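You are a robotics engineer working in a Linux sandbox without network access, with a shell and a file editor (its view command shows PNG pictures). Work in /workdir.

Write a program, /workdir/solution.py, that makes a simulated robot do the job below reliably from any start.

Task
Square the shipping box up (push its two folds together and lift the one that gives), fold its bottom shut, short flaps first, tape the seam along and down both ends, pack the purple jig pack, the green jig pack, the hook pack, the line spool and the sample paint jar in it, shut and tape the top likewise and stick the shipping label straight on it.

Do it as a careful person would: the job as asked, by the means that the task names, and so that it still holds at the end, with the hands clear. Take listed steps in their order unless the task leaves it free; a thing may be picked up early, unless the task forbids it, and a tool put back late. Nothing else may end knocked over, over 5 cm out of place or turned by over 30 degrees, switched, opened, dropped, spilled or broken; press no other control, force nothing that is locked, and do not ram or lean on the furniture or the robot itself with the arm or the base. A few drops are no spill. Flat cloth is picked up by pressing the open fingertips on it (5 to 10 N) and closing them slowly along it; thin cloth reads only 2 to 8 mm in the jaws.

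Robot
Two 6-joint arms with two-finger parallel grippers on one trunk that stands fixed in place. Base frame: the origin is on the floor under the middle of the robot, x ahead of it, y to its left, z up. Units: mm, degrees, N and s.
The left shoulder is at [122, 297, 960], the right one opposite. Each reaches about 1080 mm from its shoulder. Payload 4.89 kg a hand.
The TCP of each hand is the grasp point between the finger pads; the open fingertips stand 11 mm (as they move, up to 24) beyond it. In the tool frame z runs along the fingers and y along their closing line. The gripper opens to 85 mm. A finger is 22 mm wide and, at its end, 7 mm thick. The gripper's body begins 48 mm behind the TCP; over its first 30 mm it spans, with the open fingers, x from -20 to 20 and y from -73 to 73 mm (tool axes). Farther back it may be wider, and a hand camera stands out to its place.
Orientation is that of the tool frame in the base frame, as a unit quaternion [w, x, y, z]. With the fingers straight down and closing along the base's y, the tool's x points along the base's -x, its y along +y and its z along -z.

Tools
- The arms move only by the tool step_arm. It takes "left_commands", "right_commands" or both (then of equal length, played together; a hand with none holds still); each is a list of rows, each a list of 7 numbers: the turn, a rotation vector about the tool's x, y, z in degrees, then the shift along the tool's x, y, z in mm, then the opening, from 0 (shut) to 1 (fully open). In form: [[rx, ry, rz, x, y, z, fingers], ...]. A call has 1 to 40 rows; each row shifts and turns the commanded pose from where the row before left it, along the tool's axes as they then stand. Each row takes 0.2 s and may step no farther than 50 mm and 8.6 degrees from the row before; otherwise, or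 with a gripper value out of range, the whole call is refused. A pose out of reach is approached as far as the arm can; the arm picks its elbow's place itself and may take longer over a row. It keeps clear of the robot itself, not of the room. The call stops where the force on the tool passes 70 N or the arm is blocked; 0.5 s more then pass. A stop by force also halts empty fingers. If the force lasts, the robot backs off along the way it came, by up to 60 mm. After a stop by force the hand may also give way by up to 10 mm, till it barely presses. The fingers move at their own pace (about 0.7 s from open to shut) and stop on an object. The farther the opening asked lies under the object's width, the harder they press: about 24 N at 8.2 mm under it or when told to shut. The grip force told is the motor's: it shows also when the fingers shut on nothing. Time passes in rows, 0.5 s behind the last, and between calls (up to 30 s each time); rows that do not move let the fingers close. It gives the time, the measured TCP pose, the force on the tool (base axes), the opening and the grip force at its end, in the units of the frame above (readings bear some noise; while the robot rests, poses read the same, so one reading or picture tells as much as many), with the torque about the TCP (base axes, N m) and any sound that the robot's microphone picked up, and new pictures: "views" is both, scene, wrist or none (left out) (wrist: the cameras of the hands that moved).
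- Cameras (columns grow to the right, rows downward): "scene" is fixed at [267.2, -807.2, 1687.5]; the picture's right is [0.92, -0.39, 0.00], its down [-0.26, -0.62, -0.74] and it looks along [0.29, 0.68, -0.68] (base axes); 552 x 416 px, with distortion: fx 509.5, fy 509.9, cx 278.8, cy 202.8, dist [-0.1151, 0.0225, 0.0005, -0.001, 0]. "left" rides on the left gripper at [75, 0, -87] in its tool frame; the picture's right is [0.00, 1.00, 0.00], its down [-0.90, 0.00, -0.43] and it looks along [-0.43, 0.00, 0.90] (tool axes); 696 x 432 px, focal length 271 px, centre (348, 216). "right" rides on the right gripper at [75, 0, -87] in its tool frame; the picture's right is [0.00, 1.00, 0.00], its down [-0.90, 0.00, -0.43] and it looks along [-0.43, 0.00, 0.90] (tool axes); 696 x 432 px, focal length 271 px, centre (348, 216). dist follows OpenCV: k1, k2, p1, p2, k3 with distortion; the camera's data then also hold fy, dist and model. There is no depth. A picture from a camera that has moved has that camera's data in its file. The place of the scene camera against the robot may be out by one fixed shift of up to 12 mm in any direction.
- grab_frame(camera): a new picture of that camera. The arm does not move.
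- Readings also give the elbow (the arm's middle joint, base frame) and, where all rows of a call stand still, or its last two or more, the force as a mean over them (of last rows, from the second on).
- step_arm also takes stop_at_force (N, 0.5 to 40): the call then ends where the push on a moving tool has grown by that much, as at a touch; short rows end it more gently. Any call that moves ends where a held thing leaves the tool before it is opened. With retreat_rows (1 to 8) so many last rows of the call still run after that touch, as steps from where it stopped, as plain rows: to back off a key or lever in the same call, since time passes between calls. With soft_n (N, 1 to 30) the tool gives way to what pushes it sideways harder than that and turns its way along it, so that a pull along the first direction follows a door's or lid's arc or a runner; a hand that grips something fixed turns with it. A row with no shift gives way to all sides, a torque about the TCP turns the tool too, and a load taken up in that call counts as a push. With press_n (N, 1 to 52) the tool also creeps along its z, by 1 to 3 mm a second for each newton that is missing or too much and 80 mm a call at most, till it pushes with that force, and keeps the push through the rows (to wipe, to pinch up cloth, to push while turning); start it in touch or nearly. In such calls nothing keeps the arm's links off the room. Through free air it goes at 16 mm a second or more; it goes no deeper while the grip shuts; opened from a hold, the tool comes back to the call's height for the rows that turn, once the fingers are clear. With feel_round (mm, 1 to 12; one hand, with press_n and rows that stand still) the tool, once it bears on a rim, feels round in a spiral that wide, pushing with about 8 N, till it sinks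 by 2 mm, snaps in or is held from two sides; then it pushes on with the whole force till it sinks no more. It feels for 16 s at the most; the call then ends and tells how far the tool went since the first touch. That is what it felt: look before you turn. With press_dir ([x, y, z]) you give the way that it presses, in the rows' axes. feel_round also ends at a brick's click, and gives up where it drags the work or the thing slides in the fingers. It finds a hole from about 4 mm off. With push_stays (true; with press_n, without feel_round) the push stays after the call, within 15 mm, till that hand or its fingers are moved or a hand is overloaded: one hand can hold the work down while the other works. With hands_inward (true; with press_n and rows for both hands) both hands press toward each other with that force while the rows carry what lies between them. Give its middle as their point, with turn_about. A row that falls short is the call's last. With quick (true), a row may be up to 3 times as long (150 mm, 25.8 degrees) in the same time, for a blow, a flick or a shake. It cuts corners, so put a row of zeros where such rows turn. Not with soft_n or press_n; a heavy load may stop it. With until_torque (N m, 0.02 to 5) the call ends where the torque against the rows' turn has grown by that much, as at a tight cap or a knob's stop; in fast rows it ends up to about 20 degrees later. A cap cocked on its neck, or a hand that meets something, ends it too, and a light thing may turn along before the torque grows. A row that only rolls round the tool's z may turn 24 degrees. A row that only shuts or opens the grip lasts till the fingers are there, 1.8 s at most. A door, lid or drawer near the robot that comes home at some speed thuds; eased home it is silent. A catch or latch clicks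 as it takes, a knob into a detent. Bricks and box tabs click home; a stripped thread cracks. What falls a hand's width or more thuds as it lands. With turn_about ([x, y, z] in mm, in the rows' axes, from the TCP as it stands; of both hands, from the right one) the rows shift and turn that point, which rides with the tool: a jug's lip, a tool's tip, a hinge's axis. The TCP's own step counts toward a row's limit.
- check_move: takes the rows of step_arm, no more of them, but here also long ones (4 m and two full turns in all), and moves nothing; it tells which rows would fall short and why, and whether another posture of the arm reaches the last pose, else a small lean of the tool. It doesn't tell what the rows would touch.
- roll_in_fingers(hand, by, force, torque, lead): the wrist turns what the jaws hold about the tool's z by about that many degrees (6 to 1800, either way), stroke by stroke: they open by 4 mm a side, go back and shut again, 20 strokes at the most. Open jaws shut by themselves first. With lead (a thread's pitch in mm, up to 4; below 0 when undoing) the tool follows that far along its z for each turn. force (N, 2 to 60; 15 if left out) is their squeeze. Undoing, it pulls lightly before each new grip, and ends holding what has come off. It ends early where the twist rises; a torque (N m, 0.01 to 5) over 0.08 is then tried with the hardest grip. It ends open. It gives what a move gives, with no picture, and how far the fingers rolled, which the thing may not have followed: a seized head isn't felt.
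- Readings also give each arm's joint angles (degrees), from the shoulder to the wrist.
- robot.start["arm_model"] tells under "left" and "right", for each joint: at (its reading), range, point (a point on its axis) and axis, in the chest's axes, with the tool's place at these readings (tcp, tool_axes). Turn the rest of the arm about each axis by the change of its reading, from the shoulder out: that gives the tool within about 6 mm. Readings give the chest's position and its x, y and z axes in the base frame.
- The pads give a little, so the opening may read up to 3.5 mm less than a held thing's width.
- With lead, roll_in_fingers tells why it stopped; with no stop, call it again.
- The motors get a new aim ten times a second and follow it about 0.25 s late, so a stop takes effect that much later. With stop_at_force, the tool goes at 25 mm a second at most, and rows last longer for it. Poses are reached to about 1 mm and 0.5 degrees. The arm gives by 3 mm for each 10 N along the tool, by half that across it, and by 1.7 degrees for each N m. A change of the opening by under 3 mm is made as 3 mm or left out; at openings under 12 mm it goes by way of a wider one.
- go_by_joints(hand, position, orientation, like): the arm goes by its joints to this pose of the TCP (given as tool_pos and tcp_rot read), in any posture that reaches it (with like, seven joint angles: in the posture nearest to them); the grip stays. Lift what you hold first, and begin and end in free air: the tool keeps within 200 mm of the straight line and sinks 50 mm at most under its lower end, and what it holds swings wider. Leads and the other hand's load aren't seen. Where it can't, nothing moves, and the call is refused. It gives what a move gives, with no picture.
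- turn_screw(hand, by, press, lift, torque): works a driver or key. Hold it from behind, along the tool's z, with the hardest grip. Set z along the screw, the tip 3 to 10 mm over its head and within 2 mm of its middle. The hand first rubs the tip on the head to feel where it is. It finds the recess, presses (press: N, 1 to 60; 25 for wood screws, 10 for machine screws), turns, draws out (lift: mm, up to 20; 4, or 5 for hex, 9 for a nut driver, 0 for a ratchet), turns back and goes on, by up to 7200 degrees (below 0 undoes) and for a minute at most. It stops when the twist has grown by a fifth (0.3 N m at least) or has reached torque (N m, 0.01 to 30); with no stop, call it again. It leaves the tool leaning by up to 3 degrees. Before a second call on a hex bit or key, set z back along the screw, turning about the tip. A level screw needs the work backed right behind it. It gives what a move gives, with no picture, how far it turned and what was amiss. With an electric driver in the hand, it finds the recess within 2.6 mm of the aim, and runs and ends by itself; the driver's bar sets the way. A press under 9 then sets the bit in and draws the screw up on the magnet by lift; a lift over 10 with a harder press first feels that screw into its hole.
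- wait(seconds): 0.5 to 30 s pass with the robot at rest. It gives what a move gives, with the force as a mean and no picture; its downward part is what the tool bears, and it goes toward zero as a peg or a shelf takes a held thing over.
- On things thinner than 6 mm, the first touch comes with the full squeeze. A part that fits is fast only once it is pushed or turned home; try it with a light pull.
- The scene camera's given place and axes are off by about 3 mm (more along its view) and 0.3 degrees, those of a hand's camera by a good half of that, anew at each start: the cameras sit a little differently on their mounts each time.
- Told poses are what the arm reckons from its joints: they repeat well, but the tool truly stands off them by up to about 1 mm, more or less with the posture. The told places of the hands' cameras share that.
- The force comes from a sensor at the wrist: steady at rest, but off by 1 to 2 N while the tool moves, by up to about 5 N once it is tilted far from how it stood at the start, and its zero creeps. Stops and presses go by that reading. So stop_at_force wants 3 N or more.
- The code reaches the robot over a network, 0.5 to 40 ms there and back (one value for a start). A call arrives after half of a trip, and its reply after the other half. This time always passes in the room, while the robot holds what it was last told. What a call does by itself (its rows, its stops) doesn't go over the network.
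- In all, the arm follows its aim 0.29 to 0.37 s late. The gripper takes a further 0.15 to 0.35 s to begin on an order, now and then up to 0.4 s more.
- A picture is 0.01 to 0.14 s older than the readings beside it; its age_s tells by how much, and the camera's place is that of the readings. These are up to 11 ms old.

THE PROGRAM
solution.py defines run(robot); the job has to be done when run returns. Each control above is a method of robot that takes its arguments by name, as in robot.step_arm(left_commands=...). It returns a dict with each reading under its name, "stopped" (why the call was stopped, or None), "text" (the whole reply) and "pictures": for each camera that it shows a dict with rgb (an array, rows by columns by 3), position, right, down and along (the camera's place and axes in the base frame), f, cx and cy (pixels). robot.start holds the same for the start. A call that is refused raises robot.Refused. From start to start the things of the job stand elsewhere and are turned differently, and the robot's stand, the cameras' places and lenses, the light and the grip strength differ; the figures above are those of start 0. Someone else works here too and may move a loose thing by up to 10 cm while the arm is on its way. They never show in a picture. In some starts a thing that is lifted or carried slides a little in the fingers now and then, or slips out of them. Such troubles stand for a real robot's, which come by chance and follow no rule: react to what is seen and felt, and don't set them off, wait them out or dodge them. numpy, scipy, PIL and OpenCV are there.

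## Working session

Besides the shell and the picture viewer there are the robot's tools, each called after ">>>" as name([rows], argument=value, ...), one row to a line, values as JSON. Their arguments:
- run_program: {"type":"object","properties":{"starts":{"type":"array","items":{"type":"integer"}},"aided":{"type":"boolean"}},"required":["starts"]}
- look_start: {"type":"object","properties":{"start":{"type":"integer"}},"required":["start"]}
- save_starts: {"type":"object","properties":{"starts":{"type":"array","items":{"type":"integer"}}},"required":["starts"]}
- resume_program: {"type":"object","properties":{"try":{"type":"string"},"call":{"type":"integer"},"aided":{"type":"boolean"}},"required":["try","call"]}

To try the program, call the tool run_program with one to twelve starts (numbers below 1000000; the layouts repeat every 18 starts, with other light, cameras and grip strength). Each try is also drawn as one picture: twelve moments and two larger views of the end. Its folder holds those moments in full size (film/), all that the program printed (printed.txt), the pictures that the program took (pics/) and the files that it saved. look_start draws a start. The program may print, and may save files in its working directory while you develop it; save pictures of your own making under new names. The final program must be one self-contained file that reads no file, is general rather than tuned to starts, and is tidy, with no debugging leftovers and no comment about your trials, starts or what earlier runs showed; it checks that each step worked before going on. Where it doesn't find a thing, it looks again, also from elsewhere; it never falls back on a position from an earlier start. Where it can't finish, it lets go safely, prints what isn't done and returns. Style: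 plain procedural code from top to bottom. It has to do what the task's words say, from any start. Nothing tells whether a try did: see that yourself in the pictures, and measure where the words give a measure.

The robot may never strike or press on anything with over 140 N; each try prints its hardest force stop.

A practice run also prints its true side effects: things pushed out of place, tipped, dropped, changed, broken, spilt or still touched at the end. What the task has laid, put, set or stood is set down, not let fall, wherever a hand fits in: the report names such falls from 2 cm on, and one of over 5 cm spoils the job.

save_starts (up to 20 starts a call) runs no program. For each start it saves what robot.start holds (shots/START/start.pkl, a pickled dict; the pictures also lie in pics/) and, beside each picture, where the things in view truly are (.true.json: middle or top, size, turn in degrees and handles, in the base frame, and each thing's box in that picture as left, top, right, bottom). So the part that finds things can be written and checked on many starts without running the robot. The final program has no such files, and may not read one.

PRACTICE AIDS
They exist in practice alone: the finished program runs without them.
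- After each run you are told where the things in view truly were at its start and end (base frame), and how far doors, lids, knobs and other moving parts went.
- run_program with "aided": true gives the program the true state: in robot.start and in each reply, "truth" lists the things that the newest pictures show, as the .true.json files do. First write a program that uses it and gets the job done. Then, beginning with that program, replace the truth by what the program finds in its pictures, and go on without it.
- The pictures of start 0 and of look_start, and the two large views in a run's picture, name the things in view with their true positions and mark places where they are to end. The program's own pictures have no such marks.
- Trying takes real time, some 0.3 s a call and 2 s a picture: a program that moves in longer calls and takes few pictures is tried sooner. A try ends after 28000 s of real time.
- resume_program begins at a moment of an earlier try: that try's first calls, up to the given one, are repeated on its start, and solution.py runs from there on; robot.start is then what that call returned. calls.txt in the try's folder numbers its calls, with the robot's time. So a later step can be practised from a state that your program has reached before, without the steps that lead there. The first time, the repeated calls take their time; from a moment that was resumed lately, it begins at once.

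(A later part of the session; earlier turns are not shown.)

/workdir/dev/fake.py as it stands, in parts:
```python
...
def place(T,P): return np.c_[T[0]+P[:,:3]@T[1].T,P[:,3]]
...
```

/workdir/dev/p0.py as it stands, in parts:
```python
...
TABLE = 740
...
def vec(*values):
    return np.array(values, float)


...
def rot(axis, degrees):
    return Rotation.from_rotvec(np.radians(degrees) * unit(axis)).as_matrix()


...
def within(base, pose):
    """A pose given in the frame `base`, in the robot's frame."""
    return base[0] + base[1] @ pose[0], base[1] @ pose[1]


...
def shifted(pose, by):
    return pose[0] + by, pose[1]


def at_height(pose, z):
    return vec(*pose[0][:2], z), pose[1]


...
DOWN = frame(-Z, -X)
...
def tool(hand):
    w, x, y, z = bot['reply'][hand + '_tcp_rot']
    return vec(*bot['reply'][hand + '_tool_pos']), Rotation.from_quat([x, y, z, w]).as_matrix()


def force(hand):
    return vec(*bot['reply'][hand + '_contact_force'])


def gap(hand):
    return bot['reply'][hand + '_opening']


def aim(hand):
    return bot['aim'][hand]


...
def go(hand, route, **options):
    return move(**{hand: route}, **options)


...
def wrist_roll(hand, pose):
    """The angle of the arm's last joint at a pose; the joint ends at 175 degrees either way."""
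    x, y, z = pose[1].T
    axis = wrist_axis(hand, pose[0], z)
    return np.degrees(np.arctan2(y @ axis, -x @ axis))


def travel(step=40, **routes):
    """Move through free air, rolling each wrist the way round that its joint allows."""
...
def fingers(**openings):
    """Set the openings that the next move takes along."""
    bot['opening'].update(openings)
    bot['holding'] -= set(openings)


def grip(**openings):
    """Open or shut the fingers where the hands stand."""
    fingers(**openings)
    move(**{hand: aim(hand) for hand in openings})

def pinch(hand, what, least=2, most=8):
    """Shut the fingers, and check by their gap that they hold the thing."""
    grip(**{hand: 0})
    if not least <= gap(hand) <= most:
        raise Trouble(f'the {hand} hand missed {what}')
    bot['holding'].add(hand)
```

```bash
cd /workdir && cat dev/p_square.py dev/p_close.py
```

```text
# ---------------------------------------------------------------- squaring the box
# `flat` is the frame on the table at the middle of the left fold: x away from the robot, y to the left.

def open_tube(flat, goal):
    """Squeeze the two folds, lift the right one, and draw the box to `goal` while it opens."""
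    def left_tip(at, y, z=1.5, lean=0):
        return within(at, touching(vec(0, y, z), rot(X, -lean) @ DOWN, (0, -7, SHUT_TIP)))

    def right_tip(at, y, z=1.5, lean=0):
        return within(at, touching(vec(0, y, z), rot(X, lean) @ DOWN, (0, 7, SHUT_TIP)))

    def under_wall(at, angle, radius=170, lower=0, lean=40):
        return right_tip(at, -240 - radius * cos(angle) - 2 * sin(angle), 3 + radius * sin(angle) - lower, lean)

    fingers(left=0, right=0)
    move(left=left_tip(flat, 15, 110), right=right_tip(flat, -435, 110))
    move(left=left_tip(flat, 15), right=right_tip(flat, -435), step=20)
    move(left=left_tip(flat, 3), right=right_tip(flat, -423))
    move(left=left_tip(flat, -14), right=right_tip(flat, -410), step=2)
    tb('squeezed', ())
    go('right', right_tip(flat, -410, 19.5), step=3)
    move(left=left_tip(flat, 0), right=right_tip(flat, -418, 35), step=3)
    tb('lifted', ())
    shares = steps(0, 1, 16)
    move(left=[left_tip(blend(flat, goal, s), 0, 1.5 + 7 * s, 36 * s) for s in shares],
         right=[under_wall(blend(flat, goal, s), 14 + 36 * s, 180 - 10 * s, 12 - 12 * s, 40 * s) for s in shares])
    go('right', [under_wall(goal, a) for a in steps(50, 83, 11)])
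    tb('open', ())
    go('right', [under_wall(goal, a) for a in steps(83, 40, 9)])
    go('left', [left_tip(goal, 15, 30, 36), left_tip(goal, 20, 170, 20)])
    tb('40')
    take_short_flap('left', goal, 40)
    go('right', [under_wall(goal, 36, 250), shifted(under_wall(goal, 36, 250), goal[1] @ vec(-210, -30, 20))])
    take_short_flap('right', goal, 40)
    tb('gripped')
    grip(left=0.4)
    go('left', [short_flap('left', goal, 40, 60), short_flap('left', goal, 90, 70)])


def short_flap(hand, tube, angle, back=0):
    """The grip from the front on a short bottom flap of the lying tube, whose short walls stand at `angle`."""
    up = vec(0, -cos(angle), sin(angle))
    foot, tilt = (6, 30) if hand == 'left' else (6 - 2 * HALF_LENGTH, 0)
    z = cos(tilt) * X - sin(tilt) * up
    return within(tube, (vec(-107, foot - 2, 3) + 90 * up - back * z, frame(z, -up)))


def take_short_flap(hand, tube, angle):
    fingers(**{hand: 0.45})
    before = short_flap(hand, tube, angle, 70)
    travel(**{hand: [shifted(before, 70 * Z), before]})
    go(hand, short_flap(hand, tube, angle), step=15)
    pinch(hand, 'a short flap')


def stand_tube_up(goal, place):
    """Bend the tube past square by its right flap, take the left one too, and stand it bottom up at `place`."""
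    tube = shifted(goal, goal[1] @ vec(0, -118, 0))
    go('right', [short_flap('right', goal, a) for a in steps(40, 133, 19)])
    bot['robot'].wait(seconds=15)
    go('right', [short_flap('right', goal, a) for a in steps(133, 90, 9)])
    fingers(left=0.45)
    go('left', short_flap('left', goal, 90), step=15)
    pinch('left', 'a short flap')
    tb('both')
    middle = within(tube, (93 * Z, np.eye(3)))
    held = {hand: relative(middle, aim(hand)) for hand in HANDS}
    upright = vec(*place, TABLE + 148), tube[1] @ rot(Y, 90)
    poses = []
    for s in steps(0, 1, 18):
        point, axes = blend(middle, upright, s)
        poses.append((vec(*point[:2], TABLE + 136 * sin(90 * s) + 93 * cos(90 * s) + min(12, 60 * s)), axes))
    move(**{hand: [within(pose, held[hand]) for pose in poses] for hand in HANDS})
    tb('up', ())
    move(**{hand: shifted(aim(hand), -12 * Z) for hand in HANDS}, step=4)
    grip(left=0.4, right=0.4)
    move(**{hand: shifted(aim(hand), 75 * Z) for hand in HANDS}, step=20)
    tb('stands')


def crease_short_flaps(box):
    """Fold the short flaps well past flat. They stay nearly shut, and keep the tube square."""
    def fingertip(outward, angle, radius=62, clear=2):
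        axes = rot(np.cross(Z, outward), 20 * max(0, 1 - angle / 130)) @ rot(Z, 90) @ DOWN
        return within(box, touching(on_flap(outward, angle, radius, 0, clear), axes, (0, 7 * outward[0], SHUT_TIP)))

    def both(angles, **where):
        move(left=[fingertip(-X, a, **where) for a in angles], right=[fingertip(X, a, **where) for a in angles], step=25)

    fingers(left=0, right=0)
    both([0], radius=125, clear=22)
    both([0], clear=17)
    tb('folding', ())
    both([0, *steps(0, 130, 18)])
    bot['robot'].wait(seconds=8)
    both(steps(130, 60, 8))
    move(left=shifted(aim('left'), vec(0, 60, 100)), right=shifted(aim('right'), vec(0, -130, 100)))
    tb('creased')


def swing_round(box, goal):
    """Take the box by a long flap and turn it on the table."""
    flap = vec(0, HALF_WIDTH, 72), DOWN
    fingers(left=0.5)
    go('left', within(box, shifted(flap, 65 * Z)))
    go('left', within(box, flap), step=20)
    pinch('left', 'a long flap')
    tb('taken', ())
    go('left', [within(blend(box, goal, s), shifted(flap, Z)) for s in steps(0, 1, 15)])
    grip(left=0.3)
    nudge('left', 70 * Z)
    tb('swung')

# ---------------------------------------------------------------- shutting four flaps
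# `box` is the frame in the middle of the shut face: x along the seam, away from the robot, y to the left.

def on_flap(outward, angle, radius, along=0, clear=2):
    """A point over the outer face of the flap on the side `outward`, folded by `angle`."""
    hinge = outward * HALF_LENGTH - 6 * Z if outward[0] else outward * HALF_WIDTH - 2 * Z
    up, out = cos(angle) * Z - sin(angle) * outward, cos(angle) * outward + sin(angle) * Z
    return hinge + radius * up + clear * out + along * (Y if outward[0] else X)


def on_far_flap(box, angle, clear=2):
    axes = rot(Y, -15 * max(0, 1 - angle / 60)) @ rot(Z, 90) @ DOWN
    return within(box, touching(on_flap(X, angle, 74, 30, clear), axes, (0, -42.5 - 3 * sin(angle), OPEN_TIP)))


def hold_short_flaps(box):
    fingers(left=1)
    go('left', [shifted(on_far_flap(box, 93), 130 * Z), shifted(on_far_flap(box, 93), 35 * Z)])
    go('left', on_far_flap(box, 93), step=10)
    tb('held')


def fold_short_flaps(box):
    """Fold both short flaps at once; the left hand's open fingers end up holding both."""
    def far(angle, clear=2):
        return on_far_flap(box, angle, clear)

    def near(angle, clear=2):
        point = on_flap(-X, angle, 62 - 10 * sin(angle) ** 4, -25, clear + 11 * abs(sin(angle - 45)))
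        return within(box, touching(point, rot(Y, -45) @ DOWN, (0, 0, SHUT_TIP)))

    fingers(left=1, right=0)
    move(left=shifted(far(0, 18), 55 * Z), right=shifted(near(0, 60), box[1] @ vec(0, -200, 60)))
    move(left=far(0, 18), right=[near(0, 40), near(0, 18)])
    tb('pre', ())
    angles = steps(0, 92, 18)
    move(left=[far(0)] + [far(min(a, 50 + 0.5 * (a - 50))) for a in angles], right=[near(0)] + [near(a) for a in angles], step=10)
    tb('mid')
    go('left', [far(a) for a in steps(71, 93, 5)])
    tb('short')
    nudge('right', box[1] @ vec(-130, -30, 50))


def fold_long_flaps(box):
    """Fold both long flaps; the left hand ends up holding them flat, a finger on each."""
    def right_flap(angle, along=-118):
        return within(box, (on_flap(-Y, angle, 74, along, 0), rot(X, -angle) @ frame(vec(1, 0, TILT), -Z)))

    def left_flap(angle, clear=2):
        return within(box, touching(on_flap(Y, angle, 66, HOLD_X, clear), rot(Y, -10) @ DOWN, (11 * sin(angle), 22.5 + 3 * sin(angle), HALF_OPEN_TIP)))

    fingers(right=0.5)
    travel(right=[shifted(right_flap(0, -200), box[1] @ vec(0, -130, 40)), right_flap(0, -185)])
    go('right', right_flap(0), step=15)
    pinch('right', 'a long flap')
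    tb('gripA', ())
    go('right', [right_flap(a) for a in steps(0, 75, 15)])
    tb('A')
    nudge('left', 115 * Z)
    free = force('left')
    fingers(left=0.53)
    go('left', [shifted(left_flap(0, 20), 50 * Z), left_flap(0, 20)])
    go('left', [left_flap(0)] + [left_flap(a) for a in steps(0, 73, 15)], step=10)
    tb('B')
    grip(right=0.1)
    go('right', right_flap(75, -200), step=15)
    go('left', [left_flap(a) for a in steps(73, 90, 4)] + [left_flap(90, -3)])
    press('left', -Z, 20, free, 2.7)
    tb('flat')
    nudge('right', box[1] @ vec(0, -170, 70))
TILT,HOLD_X=0.15,-50
```

```bash
cd /workdir && cat dev/p_tape.py dev/p_flip.py dev/p_pack.py dev/main0.py dev/e32.py
```

```text
# ---------------------------------------------------------------- taping
# The gun's frame: x from the handle to the nose, y toward the roll's side, z along the roll's axle.

GUN_GRIP = vec(-55, -16, -3), frame(vec(1, 0, -1), X)
ROLLER = vec(142.5, -51.5, 0)


def take_gun(gun):
    pose = within(gun, GUN_GRIP)
    fingers(right=0.6)
    travel(right=[shifted(pose, vec(-120, 0, 230)), shifted(pose, 90 * Z)])
    go('right', pose, step=15)
    pinch('right', 'the tape gun', 18, 30)
    nudge('right', 60 * Z, step=15)
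    nudge('right', vec(-80, 0, 170))


def put_gun_back(gun):
    pose = within(gun, GUN_GRIP)
    travel(right=[shifted(pose, vec(-80, 0, 230)), shifted(pose, 60 * Z), shifted(pose, 12 * Z)], step=25)
    go('right', shifted(pose, -3 * Z), step=3)
    grip(right=0.6)
    travel(right=[shifted(pose, 90 * Z), shifted(pose, vec(-120, 0, 230)), PARK['right']])


def tape_seam(box):
    """Roll one strip up the far end, along the seam and down the near end, and cut it."""
    def roller(x, z, pitch, y=0):
        axes = rot(X, 90) @ rot(Z, -pitch)
        return within(box, within((vec(x, y, z) - axes @ ROLLER, axes), GUN_GRIP))

    def report(tag):
        print(tag, (box[1].T @ force('right')).round(), relative(box, within(tool('right'), relative(GUN_GRIP, (ROLLER, np.eye(3)))))[0].round(), bot['heard']); bot['heard'] = ''

    end, tail = 124, 62
    along = box[1][:, 0]
    travel(right=[roller(120, 60, 60, -200), roller(end + 24, 40, 70), roller(end + 24, -tail, 78)], step=25)
    free = force('right')
    go('right', roller(end + 5, -tail, 78), step=5)
    far = end + 5 - press('right', -along, 8, free, 0.7)
    report('far')
    go('right', roller(far, -12, 78), step=5)
    report('up')
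    go('right', [roller(far + 5, 0, 78), roller(far + 3, 12, 78), roller(end - 5, 6, 78)], step=5)
    top = 6 - press('right', -Z, 8, free, 2.0)
    go('right', roller(70, top, 78), step=6)
    report('top')
    nudge('left', 45 * Z)
    brace = within(box, touching(vec(-20, 84, 0), rot(X, -30) @ rot(Z, -90) @ DOWN, (11, 0, HALF_OPEN_TIP)))
    go('left', [shifted(aim('left'), box[1] @ vec(0, 110, 0)), shifted(brace, 35 * Z), shifted(brace, 8 * Z)])
    free_left = force('left')
    go('left', shifted(brace, -5 * Z), step=4)
    press('left', -Z, 20, free_left, 2.4)
    tb('brace', ())
    go('right', roller(0, top - 1, 62), step=8)
    report('mid')
    go('right', roller(3 - end, top - 3, 48), step=8)
    report('end')
    go('right', [roller(-end - 9, 2, 42), roller(-end - 18, -9, 32), roller(-end - 6, -12, 30)], step=4)
    near = -end - 6 + press('right', along, 7, free, 1.0)
    report('round')
    go('right', roller(near, 4 - tail, 30), step=5)
    report('down')
    go('right', [roller(near - 2, 4 - tail, 45), roller(near - 8, 4 - tail, 58)], turn=3)
    report('cut')
    go('right', roller(-end - 45, 4 - tail, 55), step=10)
    go('right', [roller(-end - 45, 40, 50), roller(-60, 80, 45, -220)], step=25)
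    report('away')
    nudge('left', 60 * Z)
    tb('taped')

# ---------------------------------------------------------------- turning the box over

def quarter_turn(box, below, ahead):
    """Tip the box away from the robot between both hands; `below` and `ahead` are its reaches from its walls' middle."""
    def hands(angle, off, lift=0):
        middle = vec(*box[0][:2], TABLE + below * cos(angle) + ahead * sin(angle) + lift), box[1] @ rot(Y, angle + PITCH)
        return {hand: within(middle, touching(side * (HALF_WIDTH + 2 + off) * Y,
                                              frame(vec(cos(TOE), -side * sin(TOE), 0), side * Y), (-11, 0, 18)))
                for hand, side in zip(HANDS, (1, -1))}

    def both(poses, **options):
        move(**{hand: [pose[hand] for pose in poses] for hand in HANDS}, **options)

    fingers(left=0.7, right=0.7)
    both([hands(0, 30, 50), hands(0, 12)])
    both([hands(0, -5)], step=3)
    tb('squeeze')
    both([hands(a, -5, 10 * min(1, a / 10)) for a in steps(0, 90, 18)])
    tb('turned', ())
    both([hands(90, -5, -1)], step=3)
    both([hands(90, 8)], step=3)
    both([hands(90, 30, 10)])
    tb('let go')


def turn_over(box):
    quarter_turn(box, 137, 124)
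    quarter_turn(box, 124, 47)
    tb('over')
    move(**{hand: shifted(aim(hand), 190 * Z) for hand in HANDS})
PITCH,TOE=15,35

# ---------------------------------------------------------------- packing

# name: hand, size (length, width, height), place in the box (along, across, height of its foot)
GOODS = {
    'purple jig pack': ('left', (95, 50, 28), (37, -26, 8)),
    'green jig pack': ('left', (95, 50, 28), (-37, -26, 8)),
    'hook pack': ('right', (70, 42, 24), (37, -22, 36)),
    'line spool': ('right', (54, 54, 24), (-37, -22, 36)),
    'sample paint jar': ('left', (48, 48, 55), (0, 52, 4)),
}
CARRY = 1000  # a height at which a held thing clears the open flaps


def pack(name, thing, box):
    hand, (_, width, height), place = GOODS[name]
    tall = height > 40
    held = (43 * Z, DOWN @ rot(Y, -22)) if tall else (24 * Z, DOWN)
    grips = [within((thing[0], thing[1] @ rot(Z, half)), held) for half in (0, 180)]
    take = min(grips, key=lambda pose: abs(wrist_roll(hand, pose)))
    fingers(**{hand: (width + 20) / 85})
    travel(**{hand: [at_height(aim(hand), CARRY), at_height(take, CARRY), shifted(take, 50 * Z)]})
    go(hand, take, step=15)
    pinch(hand, 'the ' + name, width - 5, width + 3)
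    put = within(within((vec(*box[0][:2], TABLE), box[1]), (vec(*place), rot(Z, 90 if tall else -90))), held)
    travel(**{hand: [at_height(take, CARRY), at_height(put, CARRY)]}, step=30)
    go(hand, shifted(put, 8 * Z), step=20)
    touched = go(hand, shifted(put, -8 * Z), step=2, stop_at_force=4)
    print(name, touched, (tool(hand)[0] - put[0]).round(1), force(hand).round(), gap(hand))
    grip(**{hand: (width + 10) / 85})
    go(hand, at_height(put, CARRY), step=25)
PARK = {'left': (vec(600, 500, 1080), DOWN), 'right': (vec(600, -220, 1080), DOWN)}
CX,CY,PSI,YL=750,125,-10,295
def part1(flat):
    goal=(vec(flat[0][0]-30,YL,TABLE),np.eye(3)); box=(vec(CX,CY,924),rot(Z,PSI)); tube=(vec(745,YL-118,924),rot(Z,-90))
    open_tube(flat,goal); stand_tube_up(goal,tube[0][:2]); crease_short_flaps(tube); swing_round(tube,box)
def part2(z=924):
    box=(vec(CX,CY,z),rot(Z,PSI))
    if z>900: hold_short_flaps(box)
    else:
        move(left=(vec(700,330,1110),rot(Z,45)@DOWN),right=(vec(600,-150,1050),rot(Y,-30)@DOWN))
        fold_short_flaps(box)
    fold_long_flaps(box)
def part3(gun,z=924):
    box=(vec(CX,CY,z),rot(Z,PSI))
    take_gun(gun); tb('gun',()); tape_seam(box); go('left',PARK['left']); put_gun_back(gun)
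def part4():
    turn_over((vec(CX,CY,924),rot(Z,PSI)))
def run(robot):
    resume(robot,left=0.7,right=0.7); gun=(vec(935,-154,769),rot(Z,-5))
    global CX,CY,PSI
    CX,CY,PSI=747,119.5,-12
    box=(vec(CX,CY,835),rot(Z,PSI))
    travel(**PARK)
    P={'purple jig pack':(697,589,168),'green jig pack':(698,499,-4),'hook pack':(681,-78,-58),'line spool':(656,-291,0),'sample paint jar':(837,708,0)}
    for n,(x,y,a) in P.items():
        pack(n,(vec(x,y,740),rot(Z,a)),box)
        if n in('green jig pack','line spool'): h=GOODS[n][0]; travel(**{h:PARK[h]})
    T=tb('packed'); print([(n[:4],t['centre'],t['tilt']) for n,t in T.items() if 'box' not in n and 'label' not in n])
    part2(835)
```

```bash
cd /workdir && cat dev/dbg.py dev/mk3.sh dev/pre.sh dev/pre.py dev/fake.py dev/sim.py dev/vz.py dev/mont.py dev/aik.py
```

```text
np.set_printoptions(precision=0, suppress=True, linewidth=200)
def DEBUG(r):
    o=[l for l in r['text'].split('\n') if not l.startswith(('left_','right_','chest','time','heard','left joints','right joints','stops so')) and l.strip()]
    if o: print('  !',' / '.join(o)[:260])
def truth(cams=('left',)):
    T={}
    for c in cams:
        r=bot['robot'].grab_frame(camera=c) if c else bot['reply']
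        for t in r.get('truth',[]): T[t['name']]=t
    return T
def tb(tag='',cams=('left',)):
    T=truth(cams); o=[]
    for n,t in sorted(T.items()):
        if n=='shipping box': o.append(f"fw{[round(v) for v in t['centre']]}t{t.get('tilt')}")
        elif n=='shipping box inside': o.append(f"in{[round(v) for v in t['top']]}y{t['yaw']:.0f}")
        elif 'flap' in n and abs(t['now'])>2.5: w=n.split(); o.append(f"{w[2][0]}{w[3][0].upper()}:{t['now']:.0f}")
        elif 'wall' in n and not any(x.startswith('th') for x in o): o.append(f"th:{180-t['now'] if 'back' in n else t['now']:.0f}")
    F=lambda h:f"{h[0]}F{force(h).round().astype(int).tolist()}o{gap(h):.0f}"
    print(tag,f"t={bot['reply']['time_s']}",F('left'),F('right'),' '.join(o),bot['heard'].replace('heard:','')); bot['heard']=''
    return T
def resume(robot,**op):
    connect(robot); fingers(**op)
def eye_pose(eye,at,up):
    R=frame(vec(*at)-vec(*eye),up)@rot(Y,25.5); return vec(*eye)-R@vec(75,0,-87),R
#!/bin/bash
cd /workdir; dev/mk2.sh dev/p_square.py dev/p_close.py dev/p_tape.py dev/p_flip.py dev/p_pack.py dev/main0.py "$@"
#!/bin/bash
cd /workdir; python dev/pre.py "$@" | tr '\n' '|' | sed 's/  */ /g; s/ q6 [-0-9,]*//g'; echo; dev/mk3.sh $1
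# usage: pre.py exp.py 'setup code'
exec(open('/workdir/dev/sim.py').read())
r=Fake(0,1); connect(r); r.verbose=0; gun=(vec(933,-153,769),rot(Z,-5)); setob(774); exec(sys.argv[2]); r.start=r.reply(); r.verbose=1
exec(open(sys.argv[1]).read()); run(r)
"""offline fake robot: integrates rows, reports reach / clearances"""
import pickle, numpy as np
from scipy.spatial.transform import Rotation
V=lambda *a:np.array(a,float)
X,Y,Z=np.eye(3); unit=lambda v:v/np.linalg.norm(v)
exec(open('/workdir/dev/aik.py').read())
def seg(a,b,r,n=None):
    n=n or max(2,int(np.linalg.norm(b-a)/15)+1)
    return np.c_[np.linspace(a,b,n),np.full(n,r)]
def hand_pts(op):
    P=[seg(V(0,0,-142),V(0,0,-105),38),seg(V(0,-20,-90),V(0,20,-90),22),seg(V(-45,-15,-106),V(-45,15,-106),16),seg(V(78,-15,-104),V(78,15,-104),19)]
    w=op/2; tip=24-13*(op/85)**2
    for s in(-1,1):
        P+=[seg(V(x,s*(w+4),tip-4),V(x,s*(w+6),-18),4.5) for x in(-7,0,7)]
        P+=[seg(V(x,s*(w+12),-22),V(x,s*(50+0.13*op),-66),10) for x in(-8,8)]+[seg(V(0,s*(50+0.13*op),-66),V(0,s*25,-88),12)]
    return np.vstack(P)
def place(T,P): return np.c_[T[0]+P[:,:3]@T[1].T,P[:,3]]
def arm_pts(h,T):
    k=aik(h,T); l=k['l']*(1 if h=='right' else 1); l=unit(k['W2']-k['W1'])
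    return k,np.vstack([seg(k['B']+134*l,k['E']+134*l,55),seg(k['E']+134*l,k['E'],58),seg(k['E'],k['W1'],42),seg(k['W1']-10*l,k['W2'],42),seg(k['W2']-15*k['m'],k['W'],42),seg(k['W']-15*T[1][:,2],k['W']+100*T[1][:,2],40)])
def dist(A,B): return (np.linalg.norm(A[:,None,:3]-B[None,:,:3],axis=2)-A[:,3:]-B[None,:,3]).min()
def boxdist(P,T,half):
    q=np.abs((P[:,:3]-T[0])@T[1])-half; return (np.linalg.norm(np.maximum(q,0),axis=1)+np.minimum(q.max(1),0)-P[:,3]).min()
class Fake:
    class Refused(Exception): pass
    def __init__(s,n=0,verbose=True):
        s.start=pickle.load(open(f'/workdir/shots/{n}/start.pkl','rb')); s.T={}; s.op={'left':85,'right':85}; s.t=0; s.n=0; s.verbose=verbose; s.extra={}; s.obst=[]; s.fast=[]; s.log=[]
        for h in('left','right'):
            w,x,y,z=s.start[h+'_tcp_rot']; s.T[h]=(V(*s.start[h+'_tool_pos']),Rotation.from_quat([x,y,z,w]).as_matrix())
    def state(s):
        k={};A={};H={}
        for h in s.T:
            k[h],A[h]=arm_pts(h,s.T[h]); P=hand_pts(s.op[h])
            if h in s.extra: P=np.vstack([P,s.extra[h]])
            H[h]=place(s.T[h],P)
        d=dict(DL=817-k['left']['D'],DR=817-k['right']['D'],aa=dist(A['left'],A['right']),ah=min(dist(A['left'],H['right']),dist(H['left'],A['right'])),hh=dist(H['left'],H['right']))
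        for h in s.T:
            q=k[h]['q']; d['q5'+h[0]]=min(q[4],180-q[4]); d['q3'+h[0]]=158-q[2]; d['q6'+h[0]]=175-abs(q[5]); d['q4'+h[0]]=min(q[3]+66,273-q[3])
            P=np.vstack([A[h],H[h]]); d['tab'+h[0]]=boxdist(P,(V(1000,0,720),np.eye(3)),V(405,900,20))
            d['self'+h[0]]=dist(A[h][:-22],H[h])
            P2=np.vstack([A[h][-28:],H[h]]); d['body'+h[0]]=min(boxdist(P2,(V(0,0,380),np.eye(3)),V(200,250,380)),boxdist(P2,(V(0,0,600),np.eye(3)),V(150,250,500)))
            if s.obst:
                d['ob'+h[0]]=min(boxdist(P[np.linalg.norm(P[:,:3]-s.T[h][0],axis=1)>(0 if h in s.fast else 62)],T,half) for T,half in s.obst)
        return d,k
    def reply(s,stopped=None):
        r=dict(time_s=round(s.t,1),stopped=stopped,text='',pictures={})
        for h,(p,R) in s.T.items():
            q=Rotation.from_matrix(R).as_quat(); r.update({h+'_tool_pos':list(p),h+'_tcp_rot':[q[3],*q[:3]],h+'_contact_force':[0,0,0],h+'_torque':[0,0,0],h+'_opening':s.op[h],h+'_grip_force':0})
        return r
    def step_arm(s,left_commands=None,right_commands=None,**o):
        C={h:c for h,c in(('left',left_commands),('right',right_commands)) if c}; worst={}
        for i in range(len(next(iter(C.values())))):
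            for h,c in C.items():
                r=np.array(c[i]); assert np.linalg.norm(r[:3])<=8.6 and np.linalg.norm(r[3:6])<=50,r
                p,R=s.T[h]; s.T[h]=(p+R@r[3:6],R@Rotation.from_rotvec(np.radians(r[:3])).as_matrix()); s.op[h]=85*r[6]
            s.fast=[h for h,c in C.items() if np.linalg.norm(c[i][3:6])>26 or np.linalg.norm(c[i][:3])>5.5]
            d,k=s.state(); s.t+=0.2; s.log.append(d)
            for n,v in d.items(): worst[n]=min(worst.get(n,1e9),v)
        s.t+=0.5; s.n+=1
        lim=dict(DL=15,DR=15,aa=70,ah=50,hh=25,q5=20,q3=10,q6=10,q4=10,tab=0,ob=12,self=-15,body=30)
        w=' '.join(f'{n}={v:.0f}' for n,v in worst.items() if v<lim.get(n,lim.get(n[:-1],15)))
        if s.verbose and (w or s.verbose>1): print(f"   call {s.n} {'+'.join(h[0] for h in C)} {w}  q6 {k['left']['q'][5]:.0f},{k['right']['q'][5]:.0f}")
        return s.reply()
    def wait(s,seconds): s.t+=seconds; return s.reply()
    def grab_frame(s,camera): return s.reply()
import sys
exec(open('/workdir/dev/fake.py').read())
for f in('p0','dbg','p_square','p_close','p_tape','p_flip','p_pack','main0'): exec(open(f'/workdir/dev/{f}.py').read())
def plate(a,b,c):
    u,v=b-a,c-a; return (a+(u+v)/2,np.column_stack([unit(u),unit(v),unit(np.cross(u,v))])),V(np.linalg.norm(u)/2,np.linalg.norm(v)/2,2)
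def lying(x,yl,th):
    up=184*V(0,-cos(th),sin(th)); a=V(x-136,yl+4,743); L=272*X; b=a-244*Y
    return [plate(a,a+L,a+up),plate(b,b+L,b+up),plate(a+up,a+up+L,b+up)]
def standing(box,short=0,long=0):
    o=[((box[0]-V(0,0,(box[0][2]-740)/2+2),box[1]),V(124,94,(box[0][2]-740)/2-2))]
    W=lambda p:box[0]+box[1]@p
    for s in(1,-1):
        o.append(plate(*[W(on_flap(s*X,short,r_,al,0)) for r_,al in((0,-88),(0,88),(86,-88))]))
        o.append(plate(*[W(on_flap(s*Y,long,r_,al,0)) for r_,al in((0,-120),(0,120),(90,-120))]))
    return o
OB={}
def tb(tag,*a,**k):
    if tag in OB: r.obst=OB[tag]()
    if r.verbose: print('['+tag+']',f'{r.t:.0f}s')
import builtins
def gunpts():
    P=[seg(V(-153,-16,0),V(-45,-16,0),14)]+[seg(V(39+36*np.cos(a),9+36*np.sin(a),-8),V(39+36*np.cos(a),9+36*np.sin(a),8),18) for a in np.arange(0,6.28,0.5)]+[seg(V(90,-30,w),V(142.5,-51.5,w),11) for w in(-18,0,18)]+[seg(V(90,0,w),V(131,-25,w),6) for w in(-22,0,22)]
    return place(relative(GUN_GRIP,(V(0,0,0),np.eye(3))),np.vstack(P))
_ts=tape_seam
def tape_seam(box):
    r.extra['right']=gunpts(); p=globals().get('print'); globals()['print']=lambda *a,**k:builtins.print(*a,**k) if str(a[0]).startswith(('   call','[')) else (r.verbose and builtins.print('[',a[0],']'))
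    _ts(box); globals()['print']=builtins.print; r.extra.pop('right')

def pinch(hand,what,*a): grip(**{hand:0})

def setob(x,z=924):
    box=(vec(CX,CY,z),rot(Z,PSI)); tube=(vec(745,YL-118,924),rot(Z,-90))
    OB.update({'open':lambda:lying(x-30,YL,40),'gripped':lambda:[],'stands':lambda:standing(tube,0),'folding':lambda:standing(tube,100),'creased':lambda:standing(tube,81),'taken':lambda:[],'swung':lambda:standing(box,81),
      'pre':lambda:standing(box,90),'held':lambda:standing(box,90),'gripA':lambda:standing(box,90,80),'flat':lambda:standing(box,90,90),'squeeze':lambda:[],'over':lambda:standing((vec(CX,CY,835),rot(Z,PSI)))})
def press(hand,way,n,free,k): nudge(hand,way*2); return 2
import numpy as np, json, cv2
from PIL import Image
def load(p):
    c=json.load(open(p.replace('.png','.json'))); c['rgb']=np.array(Image.open(p).convert('RGB'))
    for k in('position','right','down','along'): c[k]=np.array(c[k],float)
    return c
def proj(c,P):
    d=np.asarray(P,float)-c['position']; z=d@c['along']; x=d@c['right']/z; y=d@c['down']/z
    if 'dist' in c:
        k1,k2,p1,p2,k3=c['dist']; r=x*x+y*y; g=1+k1*r+k2*r*r+k3*r**3
        x,y=x*g+2*p1*x*y+p2*(r+2*x*x),y*g+p1*(r+2*y*y)+2*p2*x*y
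    return np.stack([c['cx']+c['f']*x,c['cy']+c.get('fy',c['f'])*y],-1)
def rect(c,o,u,v,ur,vr,s=3,grid=20):
    U,Vv=np.meshgrid(np.arange(ur[0],ur[1],1/s),np.arange(vr[1],vr[0],-1/s))
    p=proj(c,np.array(o)+U[...,None]*np.array(u)+Vv[...,None]*np.array(v)).astype(np.float32)
    im=cv2.remap(c['rgb'],p[...,0]-0.5,p[...,1]-0.5,cv2.INTER_CUBIC)
    if grid:
        ov=im.copy()
        for a in range(int(np.ceil(ur[0]/grid))*grid,int(ur[1]),grid):
            x=int((a-ur[0])*s); cv2.line(ov,(x,0),(x,im.shape[0]),(0,255,255),1); cv2.putText(im,str(a),(x+1,10),0,0.33,(255,255,0),1);cv2.putText(ov,str(a),(x+1,10),0,0.33,(255,255,0),1)
        for a in range(int(np.ceil(vr[0]/grid))*grid,int(vr[1]),grid):
            y=int((vr[1]-a)*s); cv2.line(ov,(0,y),(im.shape[1],y),(0,255,255),1); cv2.putText(im,str(a),(0,y-1),0,0.33,(255,255,0),1); cv2.putText(ov,str(a),(0,y-1),0,0.33,(255,255,0),1)
        im=(0.7*im+0.3*ov).astype(np.uint8)
    return im
def tile(ims,cols,out):
    H=max(i.shape[0] for i in ims);W=max(i.shape[1] for i in ims)
    o=np.zeros((H*((len(ims)+cols-1)//cols),W*cols,3),np.uint8)
    for k,i in enumerate(ims): o[k//cols*H:k//cols*H+i.shape[0],k%cols*W:k%cols*W+i.shape[1]]=i
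    Image.fromarray(o).save(out)
import sys,numpy as np
from PIL import Image, ImageDraw
# usage: mont.py out cols scale files...   (file may have :x0,y0,x1,y1 crop; suffix :r rotates 180)
out=sys.argv[1];cols=int(sys.argv[2]);sc=float(sys.argv[3]);ims=[]
for f in sys.argv[4:]:
    import glob; parts=f.split(":"); parts[0]=sorted(glob.glob(parts[0]))[-1]; im=Image.open(parts[0]).convert('RGB')
    for p in parts[1:]:
        if p=='r': im=im.rotate(180)
        else: im=im.crop(tuple(int(v) for v in p.split(',')))
    im=im.resize((int(im.width*sc),int(im.height*sc)),Image.LANCZOS)
    ImageDraw.Draw(im).text((3,3),parts[0].split('/')[-1],fill=(255,255,0))
    ims.append(im)
W=max(i.width for i in ims);H=max(i.height for i in ims);rows=(len(ims)+cols-1)//cols
o=Image.new('RGB',(W*cols,H*rows))
for k,i in enumerate(ims): o.paste(i,(k%cols*W,k//cols*H))
o.save(out)
def aik(h,T,flip=1):
    """closed-form joints (deg) and link points; stretch = shoulder-to-wrist distance (max 817)"""
    s=1 if h=='right' else -1; B=V(60,-420*s,960); p,R=T; z=R[:,2]; W=p-242*z; d=W-B
    phi=np.arctan2(d[1],d[0])-np.arcsin(np.clip(s*134/np.hypot(d[0],d[1]),-1,1))
    r=V(np.cos(phi),np.sin(phi),0); l=V(-r[1],r[0],0); m=flip*unit(np.cross(z,l))
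    w=W-100*m-B; a,b=w@r,w[2]; D=np.hypot(a,b); Dc=min(D,816.9)
    q3=np.pi-np.arccos(np.clip((425**2+392**2-Dc**2)/(2*425*392),-1,1))
    q2=np.arctan2(a,b)-np.arctan2(392*np.sin(q3),425+392*np.cos(q3))
    el=np.arctan2(m[2],m@r); q4=np.degrees(q2+q3+el); q4=(q4+76)%360-76
    q5=flip*np.degrees(np.arccos(np.clip(s*z@l,-1,1)))
    q6=s*np.degrees(np.arctan2(R[:,1]@m,-R[:,0]@m))
    E=B+425*(r*np.sin(q2)+Z*np.cos(q2)); W1=B+a*r+b*Z
    return dict(q=np.r_[s*np.degrees(phi),np.degrees(q2),np.degrees(q3),q4,q5,q6],D=D,W=W,W1=W1,W2=W-100*m,E=E,l=l*s,B=B,m=m)
```

View /workdir/start0/pics/000_scene.png

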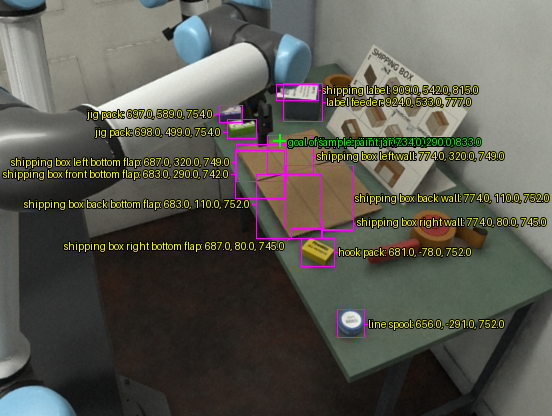

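```bash
cd /workdir && cat > dev/p_pack.py <<'EOF'

# ---------------------------------------------------------------- packing

# name: hand, size (length, width, height), place in the box (along, across, height of its foot)
GOODS = {
    'purple jig pack': ('left', (95, 50, 28), (34, -28, 8)),
    'green jig pack': ('left', (95, 50, 28), (-34, -28, 8)),
    'hook pack': ('right', (70, 42, 24), (32, -18, 36)),
    'line spool': ('right', (54, 54, 24), (-34, -18, 36)),
    'sample paint jar': ('left', (48, 48, 55), (0, 52, 4)),
}


def pack(name, thing, box):
    hand, (length, width, height), place = GOODS[name]
    tall = height > 40
    held = (43 * Z, DOWN @ rot(Y, -22)) if tall else (vec(place[1] + 18, 0, 24), DOWN)
    carry = 945 + held[0][2]
    grips = [within((thing[0], thing[1] @ rot(Z, half)), held) for half in (0, 180)]
    take = min(grips, key=lambda pose: abs(wrist_roll(hand, pose)))
    fingers(**{hand: (width + 20) / 85})
    travel(**{hand: [at_height(aim(hand), carry), at_height(take, carry), shifted(take, 50 * Z)]})
    go(hand, take, step=15)
    pinch(hand, 'the ' + name, width - 5, width + 3)
    put = within(within((vec(*box[0][:2], TABLE), box[1]), (vec(*place), rot(Z, 90 if tall else -90))), held)
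    travel(**{hand: [at_height(take, carry), at_height(put, carry)]}, step=30)
    go(hand, shifted(put, 8 * Z), step=20)
    touched = go(hand, shifted(put, -8 * Z), step=2, stop_at_force=4)
    print(name, touched, (tool(hand)[0] - put[0]).round(1), force(hand).round(), gap(hand))
    grip(**{hand: (width + 10) / 85})
    go(hand, at_height(put, carry), step=25)
EOF
sed -i "s/for n,t in T.items() if/for n,t in (T or {}).items() if/" dev/e32.py
cat dev/mk2.sh; dev/pre.sh dev/e32.py "CX,CY,PSI=747,119.5,-12; setob(774,835); r.obst=standing((vec(CX,CY,835),rot(Z,PSI))); r.T={'left':(vec(640,290,1010),DOWN),'right':(vec(620,-60,1010),DOWN)}"
```

```text
#!/bin/bash
cd /workdir; cat dev/p0.py dev/dbg.py "$@" > solution.py
 call 4 l tabl=-0| call 6 l obl=-10| call 7 l tabl=-0 obl=-26|purple jig pack False [ 0. 0. -8.] [0. 0. 0.] 0.0| call 8 l obl=-26| call 9 l obl=-3| call 12 l tabl=-0| call 14 l obl=-10| call 15 l tabl=-0 obl=-26|green jig pack False [ 0. 0. -8.] [0. 0. 0.] 0.0| call 16 l obl=-26| call 17 l obl=-3| call 21 r tabr=-0| call 22 r DR=6| call 23 r DR=12 obr=11| call 24 r obr=2|hook pack False [ 0. -0. -8.] [0. 0. 0.] 0.0| call 25 r obr=2| call 26 r DR=6 obr=11| call 27 r DR=6| call 29 r tabr=-0| call 31 r obr=11| call 32 r obr=2|line spool False [ 0. -0. -8.] [0. 0. 0.] 0.0| call 33 r obr=2| call 34 r obr=11| call 40 l obl=-1| call 41 l obl=-17|sample paint jar False [-0. 0. -8.] [0. 0. 0.] 0.0| call 42 l obl=-17| call 43 l obl=6|[packed] 106s|[]|[pre] 112s| call 47 l+r obr=7|[mid] 116s| call 48 l aa=69 obl=10 obr=7|[short] 118s| call 49 r obl=10| call 50 r obl=10 q4r=4 selfr=-23| call 51 r obl=10 selfr=-20| call 52 r obl=10|[gripA] 125s|[A] 128s|[B] 137s|[flat] 141s|
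```

>>> resume_program(try="041_start0", call=122, aided=true)

```text
start 0: the program crashed; ended at 418 s after 55 calls; force stops 1, the hardest at 75 N; side effects: none; picture: runs/043_start0/film.png
truly, at the start (base frame, mm): shipping box middle [774.0, 290.0, 742.0], turned -90.0 degrees; jig pack middle [697.0, 589.0, 754.0], turned 168.0 degrees; shipping box inside top [734.0, 290.0, 833.0], turned -90.0 degrees; jig pack middle [698.0, 499.0, 754.0], turned -4.0 degrees; hook pack middle [681.0, -78.0, 752.0], turned -58.0 degrees; line spool middle [656.0, -291.0, 752.0], turned 163.0 degrees; sample paint jar middle [837.0, 708.0, 767.0], turned 7.0 degrees; shipping label middle [909.0, 542.0, 815.0], turned -121.0 degrees; shipping box left bottom flap middle [687.0, 320.0, 749.0], turned to 0.0 degrees (shut 90.0, open 0.0); shipping box front bottom flap middle [683.0, 290.0, 742.0], turned to 0.0 degrees (shut 90.0, open 0.0); shipping box back bottom flap middle [683.0, 110.0, 752.0], turned to 0.0 degrees (shut 90.0, open 0.0); shipping box right bottom flap middle [687.0, 80.0, 745.0], turned to -0.0 degrees (shut 90.0, open 0.0); shipping box left wall middle [774.0, 320.0, 749.0], turned to 2.0 degrees (shut 90.0, open 0.0); label feeder middle [924.0, 533.0, 777.0], turned -121.0 degrees; shipping box right wall middle [774.0, 80.0, 745.0], turned to 2.0 degrees (shut 90.0, open 0.0); shipping box back wall middle [774.0, 110.0, 752.0], turned to 178.0 degrees (shut 90.0, open 0.0)
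truly, at the end (base frame, mm): shipping box middle [847.0, -139.0, 876.0], turned -36.0 degrees; jig pack middle [774.0, 83.0, 754.0], turned 78.0 degrees; jig pack middle [708.0, 99.0, 754.0], turned -102.0 degrees; hook pack middle [776.0, 95.0, 780.0], turned -102.0 degrees; line spool middle [710.0, 108.0, 780.0], turned 65.0 degrees; sample paint jar middle [758.0, 173.0, 768.0], turned 85.0 degrees; shipping box left wall middle [802.0, 6.0, 876.0], turned to 89.7 degrees (shut 90.0, open 0.0); shipping box left top flap middle [802.0, 6.0, 789.0], turned to 0.0 degrees (shut 90.0, open 0.0); shipping box left bottom flap middle [839.0, -20.0, 920.0], turned to 87.6 degrees (shut 90.0, open 0.0); shipping box back wall middle [955.0, 10.0, 876.0], turned to 90.3 degrees (shut 90.0, open 0.0); shipping box back top flap middle [954.0, 9.0, 785.0], turned to 0.9 degrees (shut 90.0, open 0.0); shipping box back bottom flap middle [934.0, -20.0, 950.0], turned to 52.9 degrees (shut 90.0, open 0.0); shipping box front bottom flap middle [867.0, -111.0, 952.0], turned to 49.1 degrees (shut 90.0, open 0.0); shipping box front top flap middle [847.0, -139.0, 785.0], turned to 0.2 degrees (shut 90.0, open 0.0); shipping leaflet middle [1079.0, 203.0, 873.0], turned -83.0 degrees; shipping box right bottom flap middle [963.0, -109.0, 920.0], turned to 87.8 degrees (shut 90.0, open 0.0)
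truly, parts that move: shipping box left bottom flap turns from 90 (shut) to 0 (open) degrees: 0 at the start, 0 to 90 on the way, 87.6 at the end; shipping box front bottom flap turns from 90 (shut) to 0 (open) degrees: 0 at the start, 0 to 88.2 on the way, 49.1 at the end; shipping box back bottom flap turns from 90 (shut) to 0 (open) degrees: 0 at the start, 0 to 90.3 on the way, 52.9 at the end; shipping box right bottom flap turns from 90 (shut) to 0 (open) degrees: -0 at the start, -0 to 90 on the way, 87.8 at the end; shipping box left wall turns from 90 (shut) to 0 (open) degrees: 2 at the start, 2 to 89.9 on the way, 89.7 at the end; shipping box right wall turns from 90 (shut) to 0 (open) degrees: 2 at the start, 2 to 89.9 on the way, 89.7 at the end; shipping box back wall turns from 90 (shut) to 0 (open) degrees: 178 at the start, 90.1 to 178 on the way, 90.3 at the end; shipping box left top flap turns from 90 (shut) to 0 (open) degrees: 0 at the start, 0 to 0 on the way, 0 at the end
se, trunk or arm so far: 43 N
  ! hardest press of base, trunk or arm so far: 43 N
  ! hardest press of base, trunk or arm so far: 43 N
  ! hardest press of base, trunk or arm so far: 43 N
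  ! hardest press of base, trunk or arm so far: 43 N
  ! hardest press of base, trunk or arm so far: 43 N
  ! hardest press of base, trunk or arm so far: 43 N
  ! hardest press of base, trunk or arm so far: 43 N
  ! hardest press of base, trunk or arm so far: 43 N / stopped in row 8 (left hand): the force on the tool changed by as much as was asked; the commanded pose now lies on the row's line, as far along as the tool got
sample paint jar True [-1.  1. -2.] [-0.  0.  1.] 47.7
  ! hardest press of base, trunk or arm so far: 43 N
  ! hardest press of base, trunk or arm so far: 43 N
packed t=393.6 lF[0, 0, 0]o58 rF[0, 1, 0]o64 fw[847, -139, 876]t90 bB:53 th:90 fB:49 in[901, -65, 916]y-36 lB:88 rB:88 
[('jig ', [708.0, 99.0, 754.0], 0), ('hook', [776.0, 95.0, 780.0], 0), ('line', [710.0, 108.0, 780.0], 0), ('samp', [758.0, 173.0, 768.0], 0), ('ship', [1079.0, 203.0, 873.0], 0)]
  ! hardest press of base, trunk or arm so far: 43 N
  ! hardest press of base, trunk or arm so far: 43 N
  ! hardest press of base, trunk or arm so far: 43 N
pre t=402.6 lF[0, 0, -1]o85 rF[1, 1, 0]o0  
  ! hardest press of base, trunk or arm so far: 43 N
mid t=407.3 lF[0, 0, 0]o85 rF[1, 1, 0]o0 fw[847, -139, 876]t90 bB:53 th:90 fB:49 in[901, -65, 916]y-36 lB:88 
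  ! hardest press of base, trunk or arm so far: 43 N
short t=409.0 lF[-1, 0, 0]o85 rF[1, 1, 0]o0 fw[847, -139, 876]t90 bB:53 th:90 fB:49 in[901, -65, 916]y-36 lB:88 
  ! hardest press of base, trunk or arm so far: 43 N
  ! hardest press of base, trunk or arm so far: 43 N
  ! hardest press of base, trunk or arm so far: 43 N
  ! hardest press of base, trunk or arm so far: 43 N
Traceback (most recent call last):
  File "solution.py", line 616, in run
    part2(835)
    ~~~~~^^^^^
  File "solution.py", line 599, in part2
    fold_long_flaps(box)
    ~~~~~~~~~~~~~~~^^^^^
  File "solution.py", line 437, in fold_long_flaps
    pinch('right', 'a long flap')
    ~~~~~^^^^^^^^^^^^^^^^^^^^^^^^
  File "solution.py", line 241, in pinch
    raise Trouble(f'the {hand} hand missed {what}')
<run_path>.Trouble: the right hand missed a long flap
```

View /workdir/runs/043_start0/film.png

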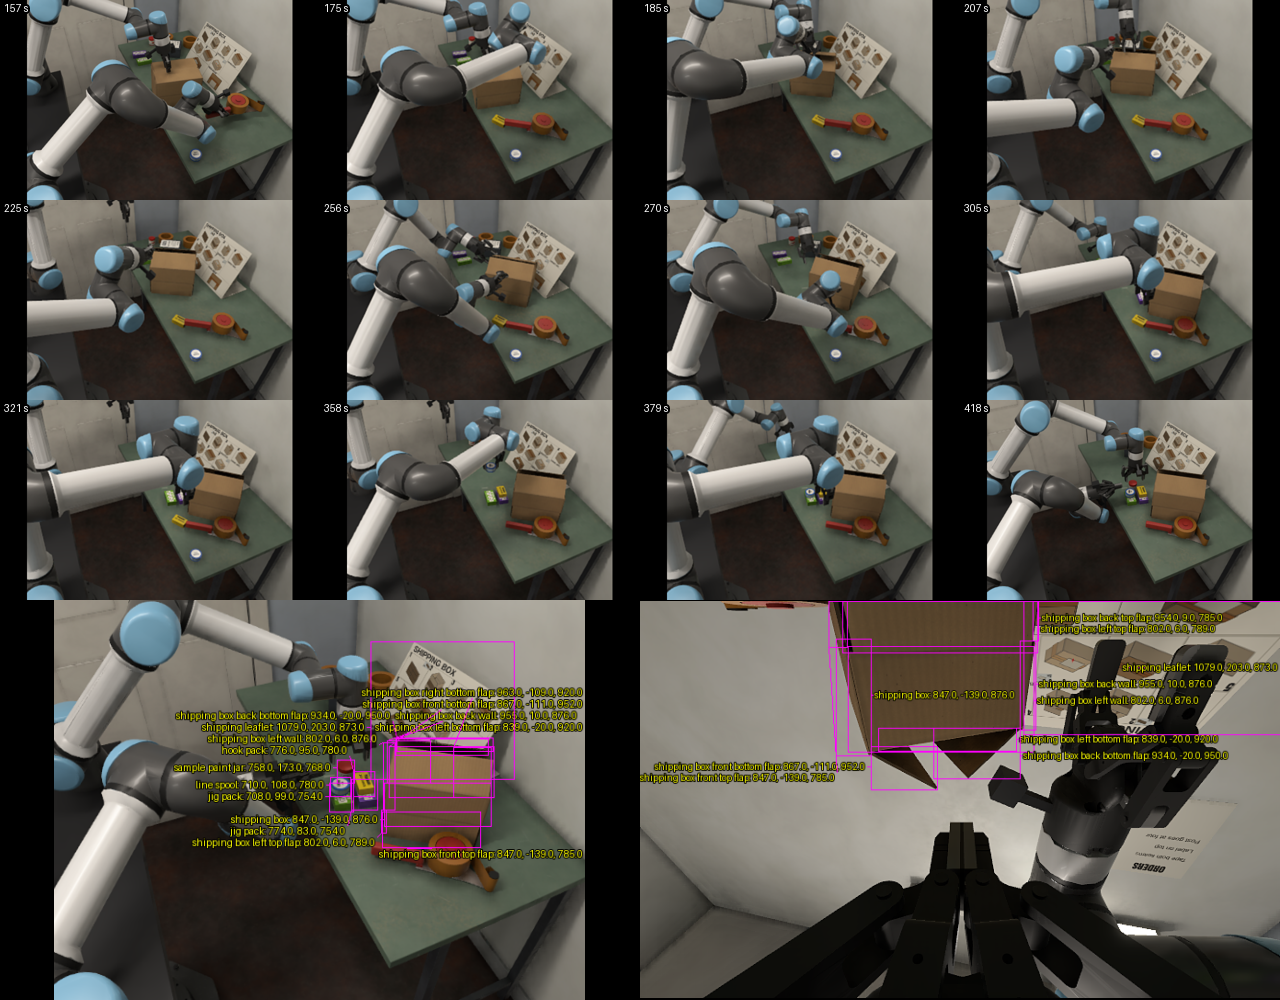

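```bash
cd /workdir && ls runs | tail -12; for r in 038 039 040 041 042 043; do echo == $r; wc -l runs/${r}_start0/calls.txt; tail -2 runs/${r}_start0/calls.txt | cut -c1-200; done; head -12 runs/043_start0/printed.txt | cut -c1-250; tail -8 runs/041_start0/printed.txt | cut -c1-250
```

```text
032_start0
033_start0
034_start0
035_start0
036_start0
037_start0
038_start0
039_start0
040_start0
041_start0
042_start0
043_start0
== 038
74 runs/038_start0/calls.txt
73 173.6 s grab_frame
74 174.9 s step_arm
== 039
95 runs/039_start0/calls.txt
94 228.1 s step_arm
95 234.0 s step_arm
== 040
97 runs/040_start0/calls.txt
96 230.8 s grab_frame
97 235.4 s step_arm
== 041
122 runs/041_start0/calls.txt
121 276.6 s grab_frame
122 276.7 s grab_frame
== 042
107 runs/042_start0/calls.txt
106 211.3 s grab_frame
107 211.3 s grab_frame
== 043
177 runs/043_start0/calls.txt
176 416.0 s step_arm
177 418.2 s step_arm
  ! hardest press of base, trunk or arm so far: 43 N
  ! hardest press of base, trunk or arm so far: 43 N
  ! hardest press of base, trunk or arm so far: 43 N
  ! hardest press of base, trunk or arm so far: 43 N
  ! hardest press of base, trunk or arm so far: 43 N
  ! hardest press of base, trunk or arm so far: 43 N
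  ! hardest press of base, trunk or arm so far: 43 N / stopped in row 4 (left hand): the force on the tool changed by as much as was asked; the commanded pose now lies on the row's line, as far along as the tool got
purple jig pack True [-0. -0.  7.] [-0. -1.  1.] 49.3
  ! hardest press of base, trunk or arm so far: 43 N
  ! hardest press of base, trunk or arm so far: 43 N
  ! hardest press of base, trunk or arm so far: 43 N
  ! hardest press of base, trunk or arm so far: 43 N
  ! stopped in row 4 (left hand): the held thing left the tool; the commanded pose is now the measured one
let go t=260.4 lF[-2, 0, 1]o60 rF[-1, -1, 0]o59 fw[727, 29, 863]t88 bB:90 th:88 fB:90 lB:90 rB:90 
squeeze t=266.0 lF[5, 12, -4]o61 rF[-1, -12, 2]o60 fw[728, 30, 866]t89 bB:90 th:88 fB:90 lB:90 rB:90 
turned t=270.3 lF[0, 13, 2]o61 rF[-1, -15, -2]o60  
  ! stopped in row 4 (left hand): the held thing left the tool; the commanded pose is now the measured one
let go t=274.9 lF[-1, 0, 1]o60 rF[-1, -1, -1]o59 fw[730, 29, 787]t90 bB:90 th:88 fB:90 lB:90 rB:90 
over t=274.9 lF[-1, 0, 1]o60 rF[-1, -1, -1]o59 fw[730, 29, 787]t90 bB:90 th:88 fB:90 lB:90 rB:90 
end t=276.6 lF[-1, 0, 2]o60 rF[-1, -1, -1]o59 fw[730, 29, 787]t90 bB:90 th:88 fB:90 lB:90 
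```

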